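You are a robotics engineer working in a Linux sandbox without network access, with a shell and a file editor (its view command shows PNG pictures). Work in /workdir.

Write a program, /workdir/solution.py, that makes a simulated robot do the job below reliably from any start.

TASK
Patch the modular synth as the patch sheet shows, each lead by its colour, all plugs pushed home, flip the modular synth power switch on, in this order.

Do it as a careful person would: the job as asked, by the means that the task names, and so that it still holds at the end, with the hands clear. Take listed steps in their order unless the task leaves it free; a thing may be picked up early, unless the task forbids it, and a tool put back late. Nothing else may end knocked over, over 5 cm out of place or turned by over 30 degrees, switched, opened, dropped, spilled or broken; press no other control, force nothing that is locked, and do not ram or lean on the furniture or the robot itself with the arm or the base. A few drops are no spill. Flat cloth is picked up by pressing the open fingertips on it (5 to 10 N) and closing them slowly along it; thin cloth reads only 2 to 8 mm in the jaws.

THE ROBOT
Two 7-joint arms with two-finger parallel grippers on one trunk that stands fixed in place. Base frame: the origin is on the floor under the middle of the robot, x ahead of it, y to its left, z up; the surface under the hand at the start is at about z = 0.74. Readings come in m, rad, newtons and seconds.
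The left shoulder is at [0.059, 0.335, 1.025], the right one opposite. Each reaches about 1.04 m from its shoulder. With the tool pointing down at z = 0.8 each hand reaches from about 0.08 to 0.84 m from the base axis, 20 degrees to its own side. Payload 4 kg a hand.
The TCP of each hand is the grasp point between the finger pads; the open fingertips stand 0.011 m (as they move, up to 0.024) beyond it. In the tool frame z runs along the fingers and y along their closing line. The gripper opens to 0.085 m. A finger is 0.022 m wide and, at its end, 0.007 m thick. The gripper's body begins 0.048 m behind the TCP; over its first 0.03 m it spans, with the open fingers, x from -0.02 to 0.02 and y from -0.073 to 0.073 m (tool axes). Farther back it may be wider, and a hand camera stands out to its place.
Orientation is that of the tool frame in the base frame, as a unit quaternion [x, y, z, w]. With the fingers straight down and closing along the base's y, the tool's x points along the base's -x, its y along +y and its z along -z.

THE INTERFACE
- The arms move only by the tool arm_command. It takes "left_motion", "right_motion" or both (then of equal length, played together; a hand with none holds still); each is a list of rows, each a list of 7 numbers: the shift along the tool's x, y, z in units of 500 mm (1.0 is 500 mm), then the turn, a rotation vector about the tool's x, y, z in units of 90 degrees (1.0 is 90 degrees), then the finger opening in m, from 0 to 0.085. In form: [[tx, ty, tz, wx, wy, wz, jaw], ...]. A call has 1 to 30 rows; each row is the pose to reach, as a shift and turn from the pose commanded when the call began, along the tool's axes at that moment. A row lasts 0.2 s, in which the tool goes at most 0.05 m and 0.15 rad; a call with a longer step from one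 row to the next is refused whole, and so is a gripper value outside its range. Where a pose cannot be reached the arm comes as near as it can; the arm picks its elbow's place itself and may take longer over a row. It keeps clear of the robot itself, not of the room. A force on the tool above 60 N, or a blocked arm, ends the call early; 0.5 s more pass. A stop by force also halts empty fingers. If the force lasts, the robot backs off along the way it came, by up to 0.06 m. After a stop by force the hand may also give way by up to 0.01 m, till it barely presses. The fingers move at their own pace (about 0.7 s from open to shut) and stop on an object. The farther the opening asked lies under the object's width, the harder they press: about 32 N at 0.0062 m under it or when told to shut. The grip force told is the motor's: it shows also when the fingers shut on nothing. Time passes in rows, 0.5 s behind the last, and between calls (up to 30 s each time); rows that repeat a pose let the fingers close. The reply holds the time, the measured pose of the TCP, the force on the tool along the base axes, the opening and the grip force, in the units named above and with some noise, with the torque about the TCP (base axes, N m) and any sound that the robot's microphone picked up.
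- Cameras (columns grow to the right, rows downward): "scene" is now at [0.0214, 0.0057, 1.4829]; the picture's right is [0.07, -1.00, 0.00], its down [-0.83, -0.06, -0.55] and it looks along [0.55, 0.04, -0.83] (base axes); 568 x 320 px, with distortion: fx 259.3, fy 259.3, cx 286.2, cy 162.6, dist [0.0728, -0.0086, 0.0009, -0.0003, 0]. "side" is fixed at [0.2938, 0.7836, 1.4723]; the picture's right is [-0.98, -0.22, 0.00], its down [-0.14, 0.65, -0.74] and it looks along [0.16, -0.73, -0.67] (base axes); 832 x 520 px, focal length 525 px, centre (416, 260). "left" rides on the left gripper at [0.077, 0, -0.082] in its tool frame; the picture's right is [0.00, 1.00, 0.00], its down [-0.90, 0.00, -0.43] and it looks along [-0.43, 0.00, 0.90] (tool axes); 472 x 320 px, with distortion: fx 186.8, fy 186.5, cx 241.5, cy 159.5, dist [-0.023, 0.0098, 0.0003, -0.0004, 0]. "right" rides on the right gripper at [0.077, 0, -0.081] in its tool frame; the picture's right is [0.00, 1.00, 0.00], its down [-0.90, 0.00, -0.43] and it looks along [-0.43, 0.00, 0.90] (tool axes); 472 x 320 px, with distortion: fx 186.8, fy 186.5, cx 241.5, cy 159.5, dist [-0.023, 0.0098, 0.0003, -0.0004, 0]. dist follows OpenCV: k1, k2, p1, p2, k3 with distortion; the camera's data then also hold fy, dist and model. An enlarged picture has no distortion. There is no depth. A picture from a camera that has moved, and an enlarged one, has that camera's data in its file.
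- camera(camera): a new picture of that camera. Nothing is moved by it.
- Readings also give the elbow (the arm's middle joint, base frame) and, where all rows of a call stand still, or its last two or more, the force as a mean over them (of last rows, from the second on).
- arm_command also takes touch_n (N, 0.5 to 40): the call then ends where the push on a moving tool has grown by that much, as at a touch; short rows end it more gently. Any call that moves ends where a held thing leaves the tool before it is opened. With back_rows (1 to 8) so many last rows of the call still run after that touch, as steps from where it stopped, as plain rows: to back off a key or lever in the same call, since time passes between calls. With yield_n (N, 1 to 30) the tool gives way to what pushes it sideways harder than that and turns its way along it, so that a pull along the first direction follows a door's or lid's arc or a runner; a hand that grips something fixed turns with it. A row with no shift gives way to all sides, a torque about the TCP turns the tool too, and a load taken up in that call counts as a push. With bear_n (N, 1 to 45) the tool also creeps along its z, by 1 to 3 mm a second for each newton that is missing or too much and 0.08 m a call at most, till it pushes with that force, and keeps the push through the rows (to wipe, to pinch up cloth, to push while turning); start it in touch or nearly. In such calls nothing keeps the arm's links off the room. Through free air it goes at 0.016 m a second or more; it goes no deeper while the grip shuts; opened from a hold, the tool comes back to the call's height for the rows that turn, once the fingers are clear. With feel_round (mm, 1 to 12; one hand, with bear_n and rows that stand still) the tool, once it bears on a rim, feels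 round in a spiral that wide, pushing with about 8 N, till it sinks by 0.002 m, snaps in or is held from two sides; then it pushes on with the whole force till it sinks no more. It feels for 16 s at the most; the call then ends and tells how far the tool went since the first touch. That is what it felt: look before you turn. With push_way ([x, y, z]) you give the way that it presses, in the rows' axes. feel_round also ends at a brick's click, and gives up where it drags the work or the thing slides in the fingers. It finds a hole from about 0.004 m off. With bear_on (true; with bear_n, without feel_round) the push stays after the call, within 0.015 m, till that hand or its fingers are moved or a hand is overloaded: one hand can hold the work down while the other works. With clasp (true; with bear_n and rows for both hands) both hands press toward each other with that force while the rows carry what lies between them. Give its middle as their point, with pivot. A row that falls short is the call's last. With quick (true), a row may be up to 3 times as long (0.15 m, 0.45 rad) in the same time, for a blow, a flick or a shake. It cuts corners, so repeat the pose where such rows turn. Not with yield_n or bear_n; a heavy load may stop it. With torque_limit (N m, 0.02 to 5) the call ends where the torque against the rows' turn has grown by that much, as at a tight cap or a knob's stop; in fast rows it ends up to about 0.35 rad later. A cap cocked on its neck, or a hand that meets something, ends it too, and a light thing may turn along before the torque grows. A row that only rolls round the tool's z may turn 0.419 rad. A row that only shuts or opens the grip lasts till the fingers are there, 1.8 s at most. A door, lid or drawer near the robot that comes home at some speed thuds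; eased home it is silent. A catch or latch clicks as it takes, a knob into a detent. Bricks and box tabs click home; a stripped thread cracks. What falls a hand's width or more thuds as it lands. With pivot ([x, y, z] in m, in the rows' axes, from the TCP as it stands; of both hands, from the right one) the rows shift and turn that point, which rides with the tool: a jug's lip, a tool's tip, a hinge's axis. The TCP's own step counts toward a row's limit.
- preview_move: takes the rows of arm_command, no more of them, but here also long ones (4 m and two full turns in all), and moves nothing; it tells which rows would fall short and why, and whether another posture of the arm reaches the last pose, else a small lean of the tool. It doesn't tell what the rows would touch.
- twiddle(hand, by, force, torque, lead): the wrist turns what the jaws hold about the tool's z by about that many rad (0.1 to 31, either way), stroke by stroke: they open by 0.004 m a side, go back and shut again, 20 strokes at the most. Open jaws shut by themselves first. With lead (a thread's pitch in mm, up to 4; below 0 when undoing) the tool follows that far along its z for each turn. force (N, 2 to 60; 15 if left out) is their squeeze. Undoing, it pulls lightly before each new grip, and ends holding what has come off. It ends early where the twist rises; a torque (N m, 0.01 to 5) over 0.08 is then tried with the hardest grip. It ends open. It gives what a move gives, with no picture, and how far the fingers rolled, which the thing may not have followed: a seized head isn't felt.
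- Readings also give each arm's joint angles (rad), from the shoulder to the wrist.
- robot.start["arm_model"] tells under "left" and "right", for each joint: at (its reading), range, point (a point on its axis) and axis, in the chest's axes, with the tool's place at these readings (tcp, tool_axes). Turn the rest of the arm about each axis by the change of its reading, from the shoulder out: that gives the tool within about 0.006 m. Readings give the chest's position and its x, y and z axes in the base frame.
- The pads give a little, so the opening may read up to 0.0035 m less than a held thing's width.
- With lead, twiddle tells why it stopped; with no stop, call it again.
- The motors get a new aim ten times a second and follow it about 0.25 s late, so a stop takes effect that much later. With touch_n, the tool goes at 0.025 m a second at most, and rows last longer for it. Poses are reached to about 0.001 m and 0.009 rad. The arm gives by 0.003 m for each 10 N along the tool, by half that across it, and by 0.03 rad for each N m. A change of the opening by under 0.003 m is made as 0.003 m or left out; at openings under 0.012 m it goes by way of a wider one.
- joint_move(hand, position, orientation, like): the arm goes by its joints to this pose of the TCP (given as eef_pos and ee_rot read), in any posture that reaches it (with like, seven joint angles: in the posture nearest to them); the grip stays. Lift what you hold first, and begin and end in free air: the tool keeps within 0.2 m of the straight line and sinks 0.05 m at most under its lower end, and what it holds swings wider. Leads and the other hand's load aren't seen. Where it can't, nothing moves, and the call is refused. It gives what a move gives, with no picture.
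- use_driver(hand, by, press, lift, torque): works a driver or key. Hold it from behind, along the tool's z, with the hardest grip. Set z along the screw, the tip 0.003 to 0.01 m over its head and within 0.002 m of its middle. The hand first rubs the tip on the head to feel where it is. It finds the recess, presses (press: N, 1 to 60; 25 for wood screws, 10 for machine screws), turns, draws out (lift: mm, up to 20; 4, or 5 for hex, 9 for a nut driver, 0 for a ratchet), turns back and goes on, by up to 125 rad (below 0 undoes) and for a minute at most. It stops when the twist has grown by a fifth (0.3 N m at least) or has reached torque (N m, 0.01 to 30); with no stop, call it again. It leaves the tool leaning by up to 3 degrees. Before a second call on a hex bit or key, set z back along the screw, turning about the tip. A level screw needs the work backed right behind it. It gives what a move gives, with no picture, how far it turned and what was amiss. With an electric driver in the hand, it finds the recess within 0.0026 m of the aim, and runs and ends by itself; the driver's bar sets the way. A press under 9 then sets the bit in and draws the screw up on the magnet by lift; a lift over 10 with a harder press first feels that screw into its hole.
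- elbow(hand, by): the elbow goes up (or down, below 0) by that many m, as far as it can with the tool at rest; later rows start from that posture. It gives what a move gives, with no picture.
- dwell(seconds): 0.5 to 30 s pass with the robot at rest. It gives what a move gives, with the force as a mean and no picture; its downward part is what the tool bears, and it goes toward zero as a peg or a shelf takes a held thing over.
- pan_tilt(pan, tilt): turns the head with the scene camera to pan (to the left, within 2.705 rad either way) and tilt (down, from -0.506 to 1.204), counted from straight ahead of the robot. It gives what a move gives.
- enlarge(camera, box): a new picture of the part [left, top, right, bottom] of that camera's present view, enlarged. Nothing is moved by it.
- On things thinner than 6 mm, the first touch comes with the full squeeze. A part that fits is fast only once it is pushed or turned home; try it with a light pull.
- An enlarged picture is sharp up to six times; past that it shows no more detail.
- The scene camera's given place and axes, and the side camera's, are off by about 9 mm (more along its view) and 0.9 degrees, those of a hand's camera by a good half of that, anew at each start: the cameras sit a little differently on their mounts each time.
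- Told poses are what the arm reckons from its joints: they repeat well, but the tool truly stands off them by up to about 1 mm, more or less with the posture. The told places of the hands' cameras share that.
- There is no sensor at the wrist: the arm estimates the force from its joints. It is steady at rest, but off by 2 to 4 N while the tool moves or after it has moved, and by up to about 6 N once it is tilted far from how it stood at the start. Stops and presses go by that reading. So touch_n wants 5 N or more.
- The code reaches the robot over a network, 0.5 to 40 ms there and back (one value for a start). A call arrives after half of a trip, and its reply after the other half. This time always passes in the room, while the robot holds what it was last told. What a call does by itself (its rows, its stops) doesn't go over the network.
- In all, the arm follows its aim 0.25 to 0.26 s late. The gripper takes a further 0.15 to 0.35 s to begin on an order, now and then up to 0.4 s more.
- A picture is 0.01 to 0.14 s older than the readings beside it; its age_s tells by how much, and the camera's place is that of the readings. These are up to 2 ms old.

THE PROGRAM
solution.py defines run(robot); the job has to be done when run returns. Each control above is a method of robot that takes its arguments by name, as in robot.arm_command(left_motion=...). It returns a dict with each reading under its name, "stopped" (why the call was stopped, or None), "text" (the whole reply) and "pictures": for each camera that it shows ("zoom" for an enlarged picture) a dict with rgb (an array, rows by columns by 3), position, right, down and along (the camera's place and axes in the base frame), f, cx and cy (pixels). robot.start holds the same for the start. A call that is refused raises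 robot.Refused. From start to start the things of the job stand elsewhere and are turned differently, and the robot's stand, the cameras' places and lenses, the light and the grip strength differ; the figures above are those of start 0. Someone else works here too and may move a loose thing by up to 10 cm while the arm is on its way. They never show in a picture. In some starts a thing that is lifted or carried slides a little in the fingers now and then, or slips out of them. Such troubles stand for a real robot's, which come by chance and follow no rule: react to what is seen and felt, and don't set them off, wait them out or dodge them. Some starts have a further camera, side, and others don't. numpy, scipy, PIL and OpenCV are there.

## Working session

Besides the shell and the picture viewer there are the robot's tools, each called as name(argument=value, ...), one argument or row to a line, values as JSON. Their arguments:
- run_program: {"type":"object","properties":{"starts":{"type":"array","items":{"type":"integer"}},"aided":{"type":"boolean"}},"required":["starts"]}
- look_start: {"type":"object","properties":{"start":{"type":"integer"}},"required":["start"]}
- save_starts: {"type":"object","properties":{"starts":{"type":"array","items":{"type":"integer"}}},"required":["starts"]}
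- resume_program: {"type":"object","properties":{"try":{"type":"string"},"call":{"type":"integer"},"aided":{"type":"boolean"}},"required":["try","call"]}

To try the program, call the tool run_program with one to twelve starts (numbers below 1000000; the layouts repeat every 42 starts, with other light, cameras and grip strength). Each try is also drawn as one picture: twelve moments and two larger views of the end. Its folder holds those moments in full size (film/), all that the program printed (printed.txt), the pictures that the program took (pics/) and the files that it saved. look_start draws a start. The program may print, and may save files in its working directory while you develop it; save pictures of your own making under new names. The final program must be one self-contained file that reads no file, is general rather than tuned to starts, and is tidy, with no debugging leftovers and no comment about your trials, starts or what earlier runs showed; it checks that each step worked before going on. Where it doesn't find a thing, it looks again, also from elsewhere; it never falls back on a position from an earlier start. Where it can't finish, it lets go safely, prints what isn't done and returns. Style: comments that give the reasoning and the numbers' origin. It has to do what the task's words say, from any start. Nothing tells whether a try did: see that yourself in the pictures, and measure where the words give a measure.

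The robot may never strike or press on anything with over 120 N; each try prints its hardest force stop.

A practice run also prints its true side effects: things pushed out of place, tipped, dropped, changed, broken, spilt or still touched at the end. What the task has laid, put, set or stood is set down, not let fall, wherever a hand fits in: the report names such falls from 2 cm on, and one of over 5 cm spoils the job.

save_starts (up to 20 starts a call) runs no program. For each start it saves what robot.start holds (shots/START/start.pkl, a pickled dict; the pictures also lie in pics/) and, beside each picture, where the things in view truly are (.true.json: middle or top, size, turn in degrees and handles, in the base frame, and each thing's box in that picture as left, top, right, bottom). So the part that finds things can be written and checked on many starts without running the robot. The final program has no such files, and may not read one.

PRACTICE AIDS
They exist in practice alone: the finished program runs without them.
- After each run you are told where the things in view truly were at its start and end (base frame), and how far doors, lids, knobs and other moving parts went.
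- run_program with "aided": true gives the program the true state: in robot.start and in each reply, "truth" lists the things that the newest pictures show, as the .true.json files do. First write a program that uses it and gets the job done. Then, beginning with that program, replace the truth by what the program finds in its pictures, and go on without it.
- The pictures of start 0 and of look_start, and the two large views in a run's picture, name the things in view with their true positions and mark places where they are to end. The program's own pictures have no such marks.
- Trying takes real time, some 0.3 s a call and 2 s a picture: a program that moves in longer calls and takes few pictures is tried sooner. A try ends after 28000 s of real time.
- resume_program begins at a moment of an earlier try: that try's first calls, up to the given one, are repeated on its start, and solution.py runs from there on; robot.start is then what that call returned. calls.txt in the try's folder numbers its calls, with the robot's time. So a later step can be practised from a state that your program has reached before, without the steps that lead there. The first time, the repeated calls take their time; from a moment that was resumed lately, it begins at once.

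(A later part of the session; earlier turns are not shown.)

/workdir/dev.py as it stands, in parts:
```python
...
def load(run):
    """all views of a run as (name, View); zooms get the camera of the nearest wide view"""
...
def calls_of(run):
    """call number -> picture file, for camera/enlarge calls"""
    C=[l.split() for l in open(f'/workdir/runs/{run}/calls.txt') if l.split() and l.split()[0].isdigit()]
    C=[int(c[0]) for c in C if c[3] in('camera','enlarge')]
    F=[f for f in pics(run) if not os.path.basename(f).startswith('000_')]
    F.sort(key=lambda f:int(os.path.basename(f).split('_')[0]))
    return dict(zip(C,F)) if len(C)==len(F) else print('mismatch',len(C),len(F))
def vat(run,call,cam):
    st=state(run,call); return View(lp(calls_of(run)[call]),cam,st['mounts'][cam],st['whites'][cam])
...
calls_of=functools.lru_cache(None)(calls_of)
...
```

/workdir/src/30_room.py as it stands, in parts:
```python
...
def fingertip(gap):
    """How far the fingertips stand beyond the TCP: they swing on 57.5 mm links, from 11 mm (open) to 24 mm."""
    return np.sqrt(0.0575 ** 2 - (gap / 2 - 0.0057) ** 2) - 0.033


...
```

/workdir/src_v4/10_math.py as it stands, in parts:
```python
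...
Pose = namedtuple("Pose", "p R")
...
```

View /workdir/v/a.png

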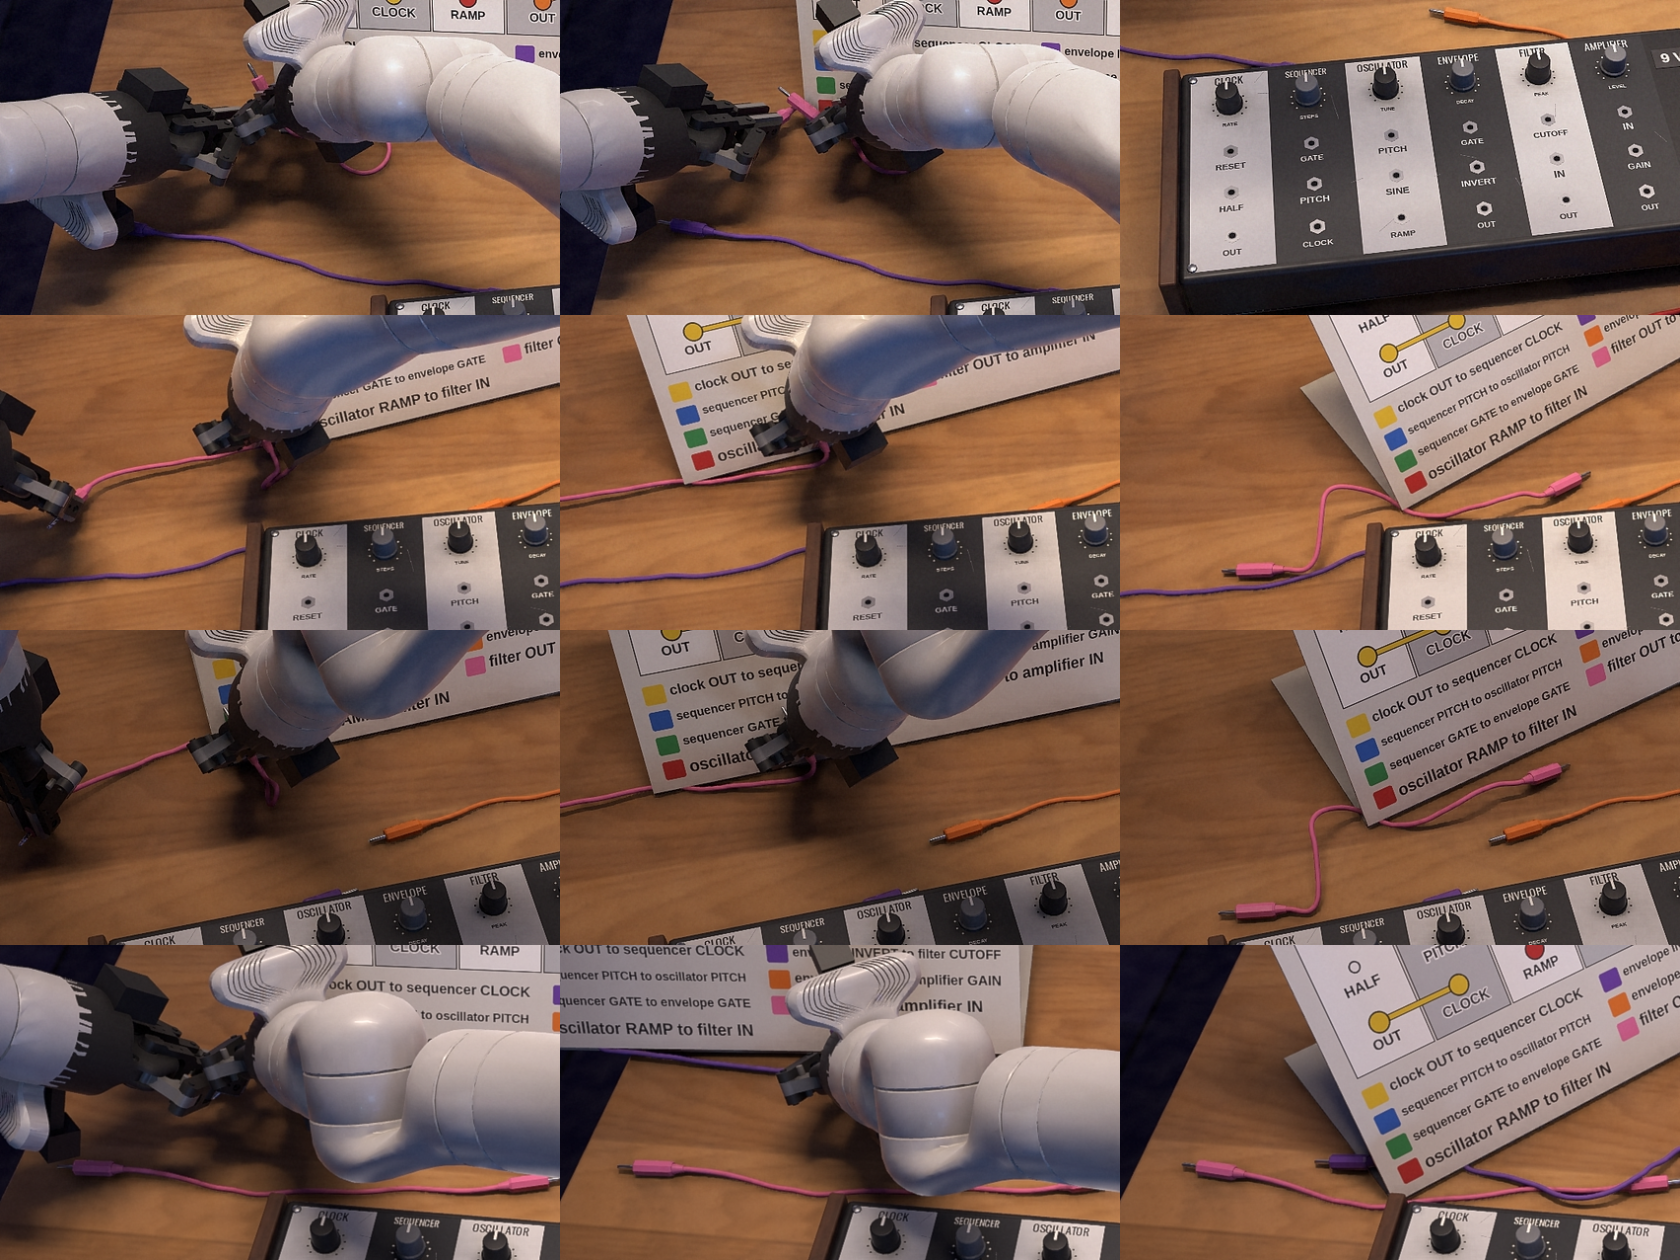

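```bash
cd /workdir && cat dev.py | sed -n 1,60p | grep -n "def " ; python - <<'E'
from dev import *
import glob
ims=[]
for s in (8,19,38):
    run=f'040_start{s}'; st=pickle.load(open(sorted(glob.glob(f'runs/{run}/state*held.pkl'))[0],'rb')); C=calls_of(run)
    k=st['call']+1; v=vat(run,k) if False else None
    print(s,st['call'],C.get(k))
    foot,ax=st['sheet']; corner=foot-0.21*ax[0]
    r=st['reading']; P=Pose(np.array(r['right_eef_pos']),Rotation.from_quat(r['right_ee_rot']).as_matrix())
    tip=P.p+P.R[:,2]*fingertip(.011)
    print(' tip in sheet axes',((tip-corner)@ax.T*1e3).round(),'force',r['right_ft_force'],'left',r['left_ft_force'])
E
grep -n "def vat" -A12 dev.py; grep -n "def draw" -A8 dev.py; sed -n 68,84p runs/040_start8/calls.txt | cut -c1-220
```

```text
5:def pics(run): return sorted(glob.glob(f'/workdir/runs/{run}/pics/*.png'))
6:def load(run):
16:def draw(view,pts,col=(0,255,0),img=None,sc=1,r=1):
21:def tile(ims,cols,out):
26:def chains(s=0):
29:def state(run,call=9999):
32:def calls_of(run):
39:def vat(run,call,cam):
41:def withmask(v,c): return np.hstack([v.rgb[...,::-1],cv2.cvtColor((v.masks[c]*255).astype(np.uint8),cv2.COLOR_GRAY2BGR)])
47:def vv(run,spec):
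8 77 /workdir/runs/040_start8/pics/097_zoom.png
 tip in sheet axes [-14.  30. -16.] force [-1.0, 0.1, 3.6] left [0.9, 0.1, -0.5]
19 200 /workdir/runs/040_start19/pics/234_zoom.png
 tip in sheet axes [-19.  30. -16.] force [-0.5, 0.0, 0.0] left [0.7, -0.4, 0.5]
38 81 /workdir/runs/040_start38/pics/102_zoom.png
 tip in sheet axes [-25.  46. -11.] force [-14.8, 2.2, 20.0] left [2.6, -2.1, 1.1]
39:def vat(run,call,cam):
40-    st=state(run,call); return View(lp(calls_of(run)[call]),cam,st['mounts'][cam],st['whites'][cam])
41-def withmask(v,c): return np.hstack([v.rgb[...,::-1],cv2.cvtColor((v.masks[c]*255).astype(np.uint8),cv2.COLOR_GRAY2BGR)])
42-log=lambda *a: (lambda o: None)(print(f"[{LOG[0]:.0f}s c0 f0]",*[round(float(t),4) if isinstance(t,(float,np.floating)) else t for t in a]))
43-
44-import functools
45-calls_of=functools.lru_cache(None)(calls_of)
46-CAM={'s':'scene','l':'left','r':'right'}
47-def vv(run,spec):
48-    return vat(run,int(spec[:-1]),CAM[spec[-1]])
16:def draw(view,pts,col=(0,255,0),img=None,sc=1,r=1):
17-    img=cv2.resize(view.rgb[...,::-1],None,fx=sc,fy=sc,interpolation=cv2.INTER_CUBIC) if img is None else img
18-    for p in np.reshape(view.project(pts),(-1,2)):
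19-        if np.all(np.abs(p)<5000): cv2.circle(img,tuple(np.round(((p+.5)*sc-.5)*16).astype(int).tolist()),r*16,col,-1,cv2.LINE_AA,4)
20-    return img
21-def tile(ims,cols,out):
22-    H=max(i.shape[0] for i in ims);W=max(i.shape[1] for i in ims); rows=(len(ims)+cols-1)//cols
23-    o=np.zeros((rows*H,cols*W,3),np.uint8)
24-    for k,i in enumerate(ims): o[k//cols*H:k//cols*H+i.shape[0],k%cols*W:k%cols*W+i.shape[1]]=i
68 117.7 s arm_command
69 118.6 s arm_command
70 120.9 s arm_command
71 123.8 s joint_move
72 125.8 s joint_move
73 127.1 s joint_move
74 129.0 s joint_move
75 130.0 s joint_move
76 131.1 s arm_command
77 132.9 s arm_command
78 132.9 s enlarge
79 134.6 s arm_command
80 136.3 s arm_command
81 138.1 s arm_command
82 139.8 s arm_command
83 141.5 s arm_command
84 143.3 s arm_command
```

```bash
cd /workdir && ls && wc -l src/*.py
```

```text
__pycache__
base.py
build.sh
cal.pkl
cam.py
cases.py
cases023.pkl
dev.py
ed.py
ends.py
fake.py
mont.py
mt.py
n0.py
pics
resume.sh
runs
sg.py
shots
show.py
sm.py
solution.py
sp.py
src
src_v1
src_v2
src_v3
src_v4
start0
stats.pkl
t1.py
t10.py
t11.py
t12.py
t13.py
t14.py
t15.py
t15b.py
t16.py
t17.py
t18.py
t19.py
t2.py
t20.py
t21.py
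t22.py
t3.py
t30.py
t31.py
t32.py
t33.py
t34.py
t35.py
t36.py
t37.py
t38.py
t39.py
t4.py
t40.py
t41.py
t42.py
t43.py
t44.py
t45.py
t46.py
t47.py
t48.py
t49.py
t5.py
t50.py
t51.py
t52.py
t53.py
t54.py
t55.py
t56.py
t6.py
t7.py
t8.py
t9.py
tt.py
v
x1.py
x10.py
x11.py
x12.py
x2.py
x5.npy
x6.py
x7.py
x8.py
x9.py
x_job.py
x_test.py
    54 src/00_head.py
    56 src/05_dev.py
    57 src/10_math.py
    79 src/20_kin.py
   163 src/30_room.py
   211 src/40_hand.py
   215 src/50_view.py
    75 src/55_sheet.py
   211 src/60_plug.py
    65 src/70_eyes.py
   127 src/72_survey.py
    65 src/75_grips.py
   150 src/78_sight.py
   451 src/80_lead.py
   214 src/85_snag.py
   195 src/90_job.py
  2388 total
```

```bash
cd /workdir && cat src/00_head.py src/05_dev.py src/10_math.py src/90_job.py
```

```text
"""Patch the modular synth as its patch sheet shows, then switch it on."""

import copy
import itertools
from collections import Counter, namedtuple
from functools import cached_property

import cv2
import numpy as np
from scipy import ndimage
from scipy.optimize import least_squares, linear_sum_assignment
from scipy.spatial.distance import cdist
from scipy.spatial.transform import Rotation

TABLE_Z = 0.74          # as given; replaced by the panel's measured height less PANEL_HEIGHT
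JOINT_MARGIN = 0.08     # rad kept from every joint's end
TRIES = 6               # troubles borne with one lead before it is given up

# The synth's make, in m, in panel axes: u to the right, v away from the player, w up,
# from the middle of the third module's face plate.
PITCH = 0.058                       # from module to module
ROWS = (0.012, -0.023, -0.058)      # v of the three jacks of a module
PLATE = (0.02875, 0.0835)           # half sides of a face plate; plates 0, 2 and 4 are white
PANEL_HEIGHT = 0.062                # over the table
CASE = [((-0.166, -0.089, -0.07), (0.268, 0.089, 0.0)),     # the box and its two wooden cheeks
        ((-0.166, -0.092, -0.07), (-0.151, 0.092, 0.005)), ((0.253, -0.092, -0.07), (0.268, 0.092, 0.005))]
KNOB_V, KNOB_HEIGHT, KNOB_RADIUS = 0.054, 0.022, 0.011
ROCKER, LAMP = (0.222, -0.031), (0.222, 0.02)

# The patch sheet: about A3, leaning back on its stand. Its drawing has the panel's 6 x 3 jacks on a regular grid,
# given here in shares of its width (from the left) and height (from below).
SHEET = (0.42, 0.30)
SHEET_FOOT = 0.005      # its lower edge over the table
SHEET_BERTH = 0.012     # kept from it, as its place is known less well than the panel's
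SHEET_LEAN = np.radians(30)
SHEET_COLUMNS = 0.107 + 0.1562 * np.arange(6)
SHEET_ROWS = 0.702 - 0.14 * np.arange(3)

# A plug, measured from its foot, where the pin leaves the eight-sided body.
PIN, BODY, RELIEF = 0.014, 0.03, 0.008
PIN_RADIUS, PLUG_RADIUS = 0.00175, 0.0056
CABLE = 0.29

# Tints (see View.tints) of the colours that leads come in, and of what lies behind them.
COLOURS = {"red": (0.74, 0.36), "orange": (0.44, 0.83), "yellow": (0.12, 0.8), "green": (-0.47, 0.08),
           "blue": (-0.29, -0.66), "purple": (0.31, -0.46), "pink": (0.49, 0.0)}
BACKDROPS = {"wood": (0.21, 0.42), "dim room": (0.03, -0.36)}
WARMER = np.array([0.38, 0.92])     # the way a tint shifts from the room's bluish light to the lamp's


class Trouble(Exception):
    """A step did not work out; the caller may try another way."""


import pickle, base64, zlib
LOG = [0, 0, 0]
N_LEADS = 7
STATE = None
PINS = []
def log(*things):
  with open("log.txt", "a") as f:
    with np.printoptions(precision=4, suppress=True, linewidth=200):
        print(f"[{LOG[0]:.0f}s c{LOG[2]} f{LOG[1]}]", *[round(float(t), 4) if isinstance(t, (float, np.floating)) else t for t in things], file=f)
def shot(views, plug):
    LOG[1] += 1
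    ims = []
    for v in views:
        im = v.rgb[..., ::-1].copy()
        for p in v.project(np.vstack([plug_rims(v, plug)[0], plug.at(PIN)])):
            cv2.circle(im, tuple(np.clip(np.round(p * 16), -9e4, 9e4).astype(int).tolist()), 14, (255, 255, 255), -1, cv2.LINE_AA, 4)
        ims.append(im)
    cv2.imwrite(f"fit{LOG[1]:03d}.jpg", np.hstack(ims))
class Counted:
    def __init__(s, robot):
        s.r, s.Refused, s.start = robot, robot.Refused, dict(robot.start)
        if STATE:
            s.state = pickle.loads(zlib.decompress(base64.b64decode(STATE)))
            LOG[2] = s.state["call"]
            s.start = dict({**s.state["reading"], **robot.start}, pictures={
                k: dict(v, rgb=np.zeros((v["size"][1], v["size"][0], 3), np.uint8)) for k, v in s.state["lenses"].items()})
    def __getattr__(s, name):
        def f(**k):
            out = getattr(s.r, name)(**k)
            LOG[2] += 1
            return out
        return f
def checkpoint(job, name):
    L = {}
    for k in job.eyes.lenses:
        v = job.eyes.lens(k)
        L[k] = dict(position=v.told.p, right=v.told.R[:, 0], down=v.told.R[:, 1], along=v.told.R[:, 2], f=v.f[0], fy=v.f[1],
                    cx=v.middle[0] + .5, cy=v.middle[1] + .5, dist=v.dist, size=v.size)
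    st = dict(call=LOG[2], lenses=L, reading={k: v for k, v in job.reading.items() if k not in ("pictures", "truth")},
              mounts=job.eyes.mounts, whites=job.eyes.whites, panel=(job.room.panel.origin, job.room.panel.yaw), sheet=job.room.sheet,
              plugged=job.room.plugged, patch=job.patch, home=job.home,
              hands={n: (tuple(h.aim), h.jaw, h.held and tuple(h.held)) for n, h in job.hands.items()})
    pickle.dump(st, open(f"state{LOG[2]:04d}_{name}.pkl", "wb"))
def restore(job):
    if not STATE:
        return False
    st = job.robot.state
    job.eyes.mounts, job.eyes.whites, job.patch = st["mounts"], st["whites"], st["patch"]
    job.room.panel, job.room.sheet, job.room.plugged = Panel(*st["panel"]), st["sheet"], st["plugged"]
    job.home = st.get("home", set(st["plugged"]))
    for n, (aim, jaw, held) in st["hands"].items():
        h = job.hands[n]
        h.aim, h.jaw, h.held = Pose(*aim), jaw, held and Plug(*held)
    return True


# ---------------------------------------------------------------- geometry

UP = np.array([0.0, 0.0, 1.0])
Pose = namedtuple("Pose", "p R")


def norm(v):
    return np.linalg.norm(v, axis=-1)


def unit(v):
    v = np.asarray(v, float)
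    return v / np.maximum(norm(v), 1e-12)[..., None]


def wrapped(angle):
    return (angle + np.pi) % (2 * np.pi) - np.pi


def rotation(vector):
    return Rotation.from_rotvec(np.array(vector, float)).as_matrix()


def turn_of(matrix):
    return Rotation.from_matrix(matrix).as_rotvec()


def orthonormal(matrix):
    return Rotation.from_matrix(matrix).as_matrix()


def level(heading):
    return np.array([np.cos(heading), np.sin(heading), 0.0])


def frame(z, x):
    """Axes with the given z and an x as near to the given one as can be."""
    z = unit(z)
    x = unit(x - z * (z @ x))
    return np.stack([x, np.cross(z, x), z], 1)


def attitude(heading, tilt):
    """Tool axes with the camera behind the fingers as seen along the heading, and the fingers
    swung from straight down towards the heading by tilt (above 0 the camera is the low side)."""
    ahead = level(heading)
    return frame(np.sin(tilt) * ahead - np.cos(tilt) * UP, -np.cos(tilt) * ahead - np.sin(tilt) * UP)


def shifted(pose, by):
    return Pose(pose.p + by, pose.R)


def between(a, b, share):
    return Pose(a.p + share * (b.p - a.p), a.R @ rotation(share * turn_of(a.R.T @ b.R)))


# ---------------------------------------------------------------- the job

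def patching_order(patch):
    """Leads whose jacks lie behind those of others come first, as the hands come from the front."""
    left, order = dict(patch), []

    def shuts_in(colour):
        behind = sum(c == column and r < row for column, row in left[colour] for jacks in left.values() for c, r in jacks)
        return behind, sum(row for _, row in left[colour])

    while left:
        order.append(min(left, key=shuts_in))
        del left[order[-1]]
    return order


class Job:
    def __init__(self, robot):
        self.robot, self.reading, self.room = robot, robot.start, Room()
        self.hands = {name: Hand(self, name) for name in ("left", "right")}
        left, right = self.hands.values()
        left.other, right.other = right, left
        self.survey = Survey(self)
        self.random = np.random.default_rng(0)
        self.patch = {}
        self.troubles = 0       # with the present lead
        self.last_trouble = None
        self.heard = Counter()
        self.pulled = 0         # pops that are accounted for
        self.home = set()       # jacks whose plugs are right in
        self.powered = False

    def call(self, control, **arguments):
        try:
            reply = getattr(self.robot, control)(**arguments)
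        except self.robot.Refused as refusal:
            raise Trouble(f"{control} was refused ({refusal})")
        self.reading = {**self.reading, **reply}
        sounds = reply["text"].partition("heard")[2].split("\n")[0]
        self.heard.update(sound for sound in ("snap", "pop", "click") if sound in sounds)
        LOG[0] = self.reading["time_s"]  #DEV
        if sounds: log("HEARD", sounds)  #DEV
        if reply["stopped"] and "touch" not in str(arguments) and "feel" not in str(arguments): log("STOPPED", reply["stopped"])  #DEV
        return reply

    def attempt(self, step, *arguments):
        try:
            step(*arguments)
            return True
        except Trouble as trouble:
            log("TROUBLE", trouble)
            self.last_trouble = trouble
            return False

    def ranked(self, options):
        """Options (cost, ...), cheapest first. After troubles the costs are shaken up, so as to try other ways."""
        return sorted(((cost + self.random.uniform(0, max(0, self.troubles - 1)), *rest) for cost, *rest in options),
                      key=lambda option: option[0])

    def park(self, hand):
        """Beside the synth and out of the head camera's way, turned as it will be to catch a plug."""
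        x, y = (0.42, 0.0) if self.room.panel is None else self.room.panel.place([0.04, -0.08, 0])[:2]
        place = np.array([np.clip(x, 0.36, 0.45), 0.6 * y + 0.33 * hand.side, 1.12])
        if norm(hand.pose.p - place) > 0.03:
            hand.fly_to([Pose(place, attitude(-hand.side * np.radians(degrees), np.radians(20))) for degrees in (80, 55, 20)])

    def withdraw(self, hand):
        """Up and back, out from between the leads."""
        rise = self.room.table + 0.27 - hand.pose.p[2]
        if rise > 0.01:
            planned = hand.best_plan([(k, [shifted(hand.pose, share * rise * (UP - back * hand.pose.R[:, 2] * [1, 1, 0]))])
                                      for k, (share, back) in enumerate(itertools.product((1, 0.6), (0.4, 0, 1, -0.4)))], 1, from_here=True)
            if planned:
                hand.trace(planned[1])
            else:
                hand.nudge(0.05 * UP)

    def collect_hands(self):
        """After a trouble: empty hands open and come away, and the synth is looked for anew."""
        for hand in self.hands.values():
            if hand.gap < EMPTY:
                hand.held = None
        for hand in self.hands.values():
            if hand.held is None:
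                hand.grip(max(hand.jaw, JAW_NARROW))
                if hand.pose.p[2] < self.room.table + 0.3:
                    hand.nudge(-0.04 * hand.aim.R[:, 2])
                    self.withdraw(hand)
        if self.patch:
            self.survey.follow_synth()

    def clear_hands(self):
        for hand in self.hands.values():
            hand.grip(JAW_NARROW)
            self.withdraw(hand)
            self.park(hand)

    def prepare(self):
        self.clear_hands()
        self.survey.find_synth()
        self.survey.calibrate()
        self.patch = self.survey.read_patch()

    def free_leads(self):
        """Best before any lead is plugged, as the arms reach low across the synth for this. Tells whether all lie free."""
        for turn in range(4):
            self.clear_hands()
            self.survey.follow_sheet()
            snag = Snag(self)
            if not snag.colours:
                return True
            if turn < 3 and not self.attempt(snag.free):
                for hand in self.hands.values():
                    hand.held = None
                self.collect_hands()
            self.room.berth = SHEET_BERTH
        return False

    def inspect(self):
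        """A plug that is pulled from its spring pops. Where that was heard and not meant, or a plug is seen to stand
        well proud, those that are not seen to be home are struck off, to be pressed in or plugged anew."""
        self.clear_hands()
        self.survey.follow_synth()
        popped, self.pulled = self.heard["pop"] > self.pulled, self.heard["pop"]
        for column in (0, 3):
            views = self.eyes.zooms(lattice(self.room.panel.jack((column + 1, 1)) + 0.02 * UP, (0.05, 0.08, 0.03), 0.01))
            for jack in [jack for jack in self.home if column <= jack[0] < column + 3]:
                heights = Sight(self, self.room.plugged[jack]).standing(views, jack)
                # One view's height may be 3 mm off.
                if (not heights or np.median(heights) > 0.0025) if popped else (len(heights) > 1 and min(heights) > 0.004):
                    log("STRUCK", jack, heights)
                    self.home.remove(jack)

    def switch_on(self):
        """Press the rocker's far end, marked ON, with the edge of the shut fingertips. It stands 13 mm over the panel
        and clicks down to 7 mm; no switch takes over 40 N."""
        hand, panel = self.hands["right"], self.room.panel
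        spot, options = panel.place([ROCKER[0], ROCKER[1] + 0.01, 0.03]), []
        for degrees, tilt in itertools.product((90, 70, 110, 50, 30, 0), (20, 30, 10)):
            axes = attitude(panel.yaw + np.radians(degrees), np.radians(tilt))
            pose = Pose(spot - axes @ [PAD - 0.001, 0, fingertip(0)], axes)
            options.append((abs(degrees - 90) / 20 + abs(tilt - 20) / 20, [shifted(pose, 0.15 * UP - 0.03 * axes[:, 2] * [1, 1, 0]), pose]))
        planned = hand.best_plan(options)
        if not planned:
            raise Trouble("the power switch cannot be reached")
        hand.fly(planned[1][0])
        hand.grip(0)
        hand.trace(planned[1])
        hand.nudge(-0.013 * UP, touch_n=6)
        hand.drive(-UP, hand.pose.p[2] - planned[2][1][1].p[2] + 0.026, 45, "click")
        hand.slide(planned[2][1][1])
        self.withdraw(hand)
        self.park(hand)
        if not self.survey.lamp_lit():
            raise Trouble("the power lamp is not lit")
        self.powered = True

    def unpatched(self):
        return [colour for colour in patching_order(self.patch)[:N_LEADS] if not self.home.issuperset(self.patch[colour])]

    def work(self):
        if not restore(self):  #DEV
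          if not any(self.attempt(self.prepare) for _ in range(3)):
            return
          checkpoint(self, "prepared")  #DEV
          self.attempt(self.free_leads)
          if not N_LEADS: return  #DEV
        for _ in range(3):
            for colour in self.unpatched():
                log("=====", colour)
                Lead(self, colour, self.patch[colour]).patch()
                if self.heard["pop"] > self.pulled:
                    break       # mend that before more leads shut it in
            self.attempt(self.inspect)
            if not self.unpatched():
                break
        # The power comes last, so it stays off while the patch is not whole.
        for self.troubles in range(4):
            if self.unpatched() or self.attempt(self.switch_on):
                break
            self.attempt(self.collect_hands)


def run(robot):
    robot = Counted(robot)  #DEV
    job = Job(robot)
    job.work()
    job.attempt(job.clear_hands)
    if not job.powered:
        leads = ", ".join(job.unpatched() if job.patch else ["all"]) or "none"
        print(f"Not done: the power is not seen to be on; leads still to be patched: {leads}. Last trouble: {job.last_trouble}.")
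    job.eyes.look("scene")  #DEV
    job.eyes.zooms(job.room.panel.place(lattice(np.array([0.04, 0, 0.03]), (0.2, 0.1, 0.06), 0.02)))  #DEV
    log("END", job.powered, job.heard)  #DEV
```

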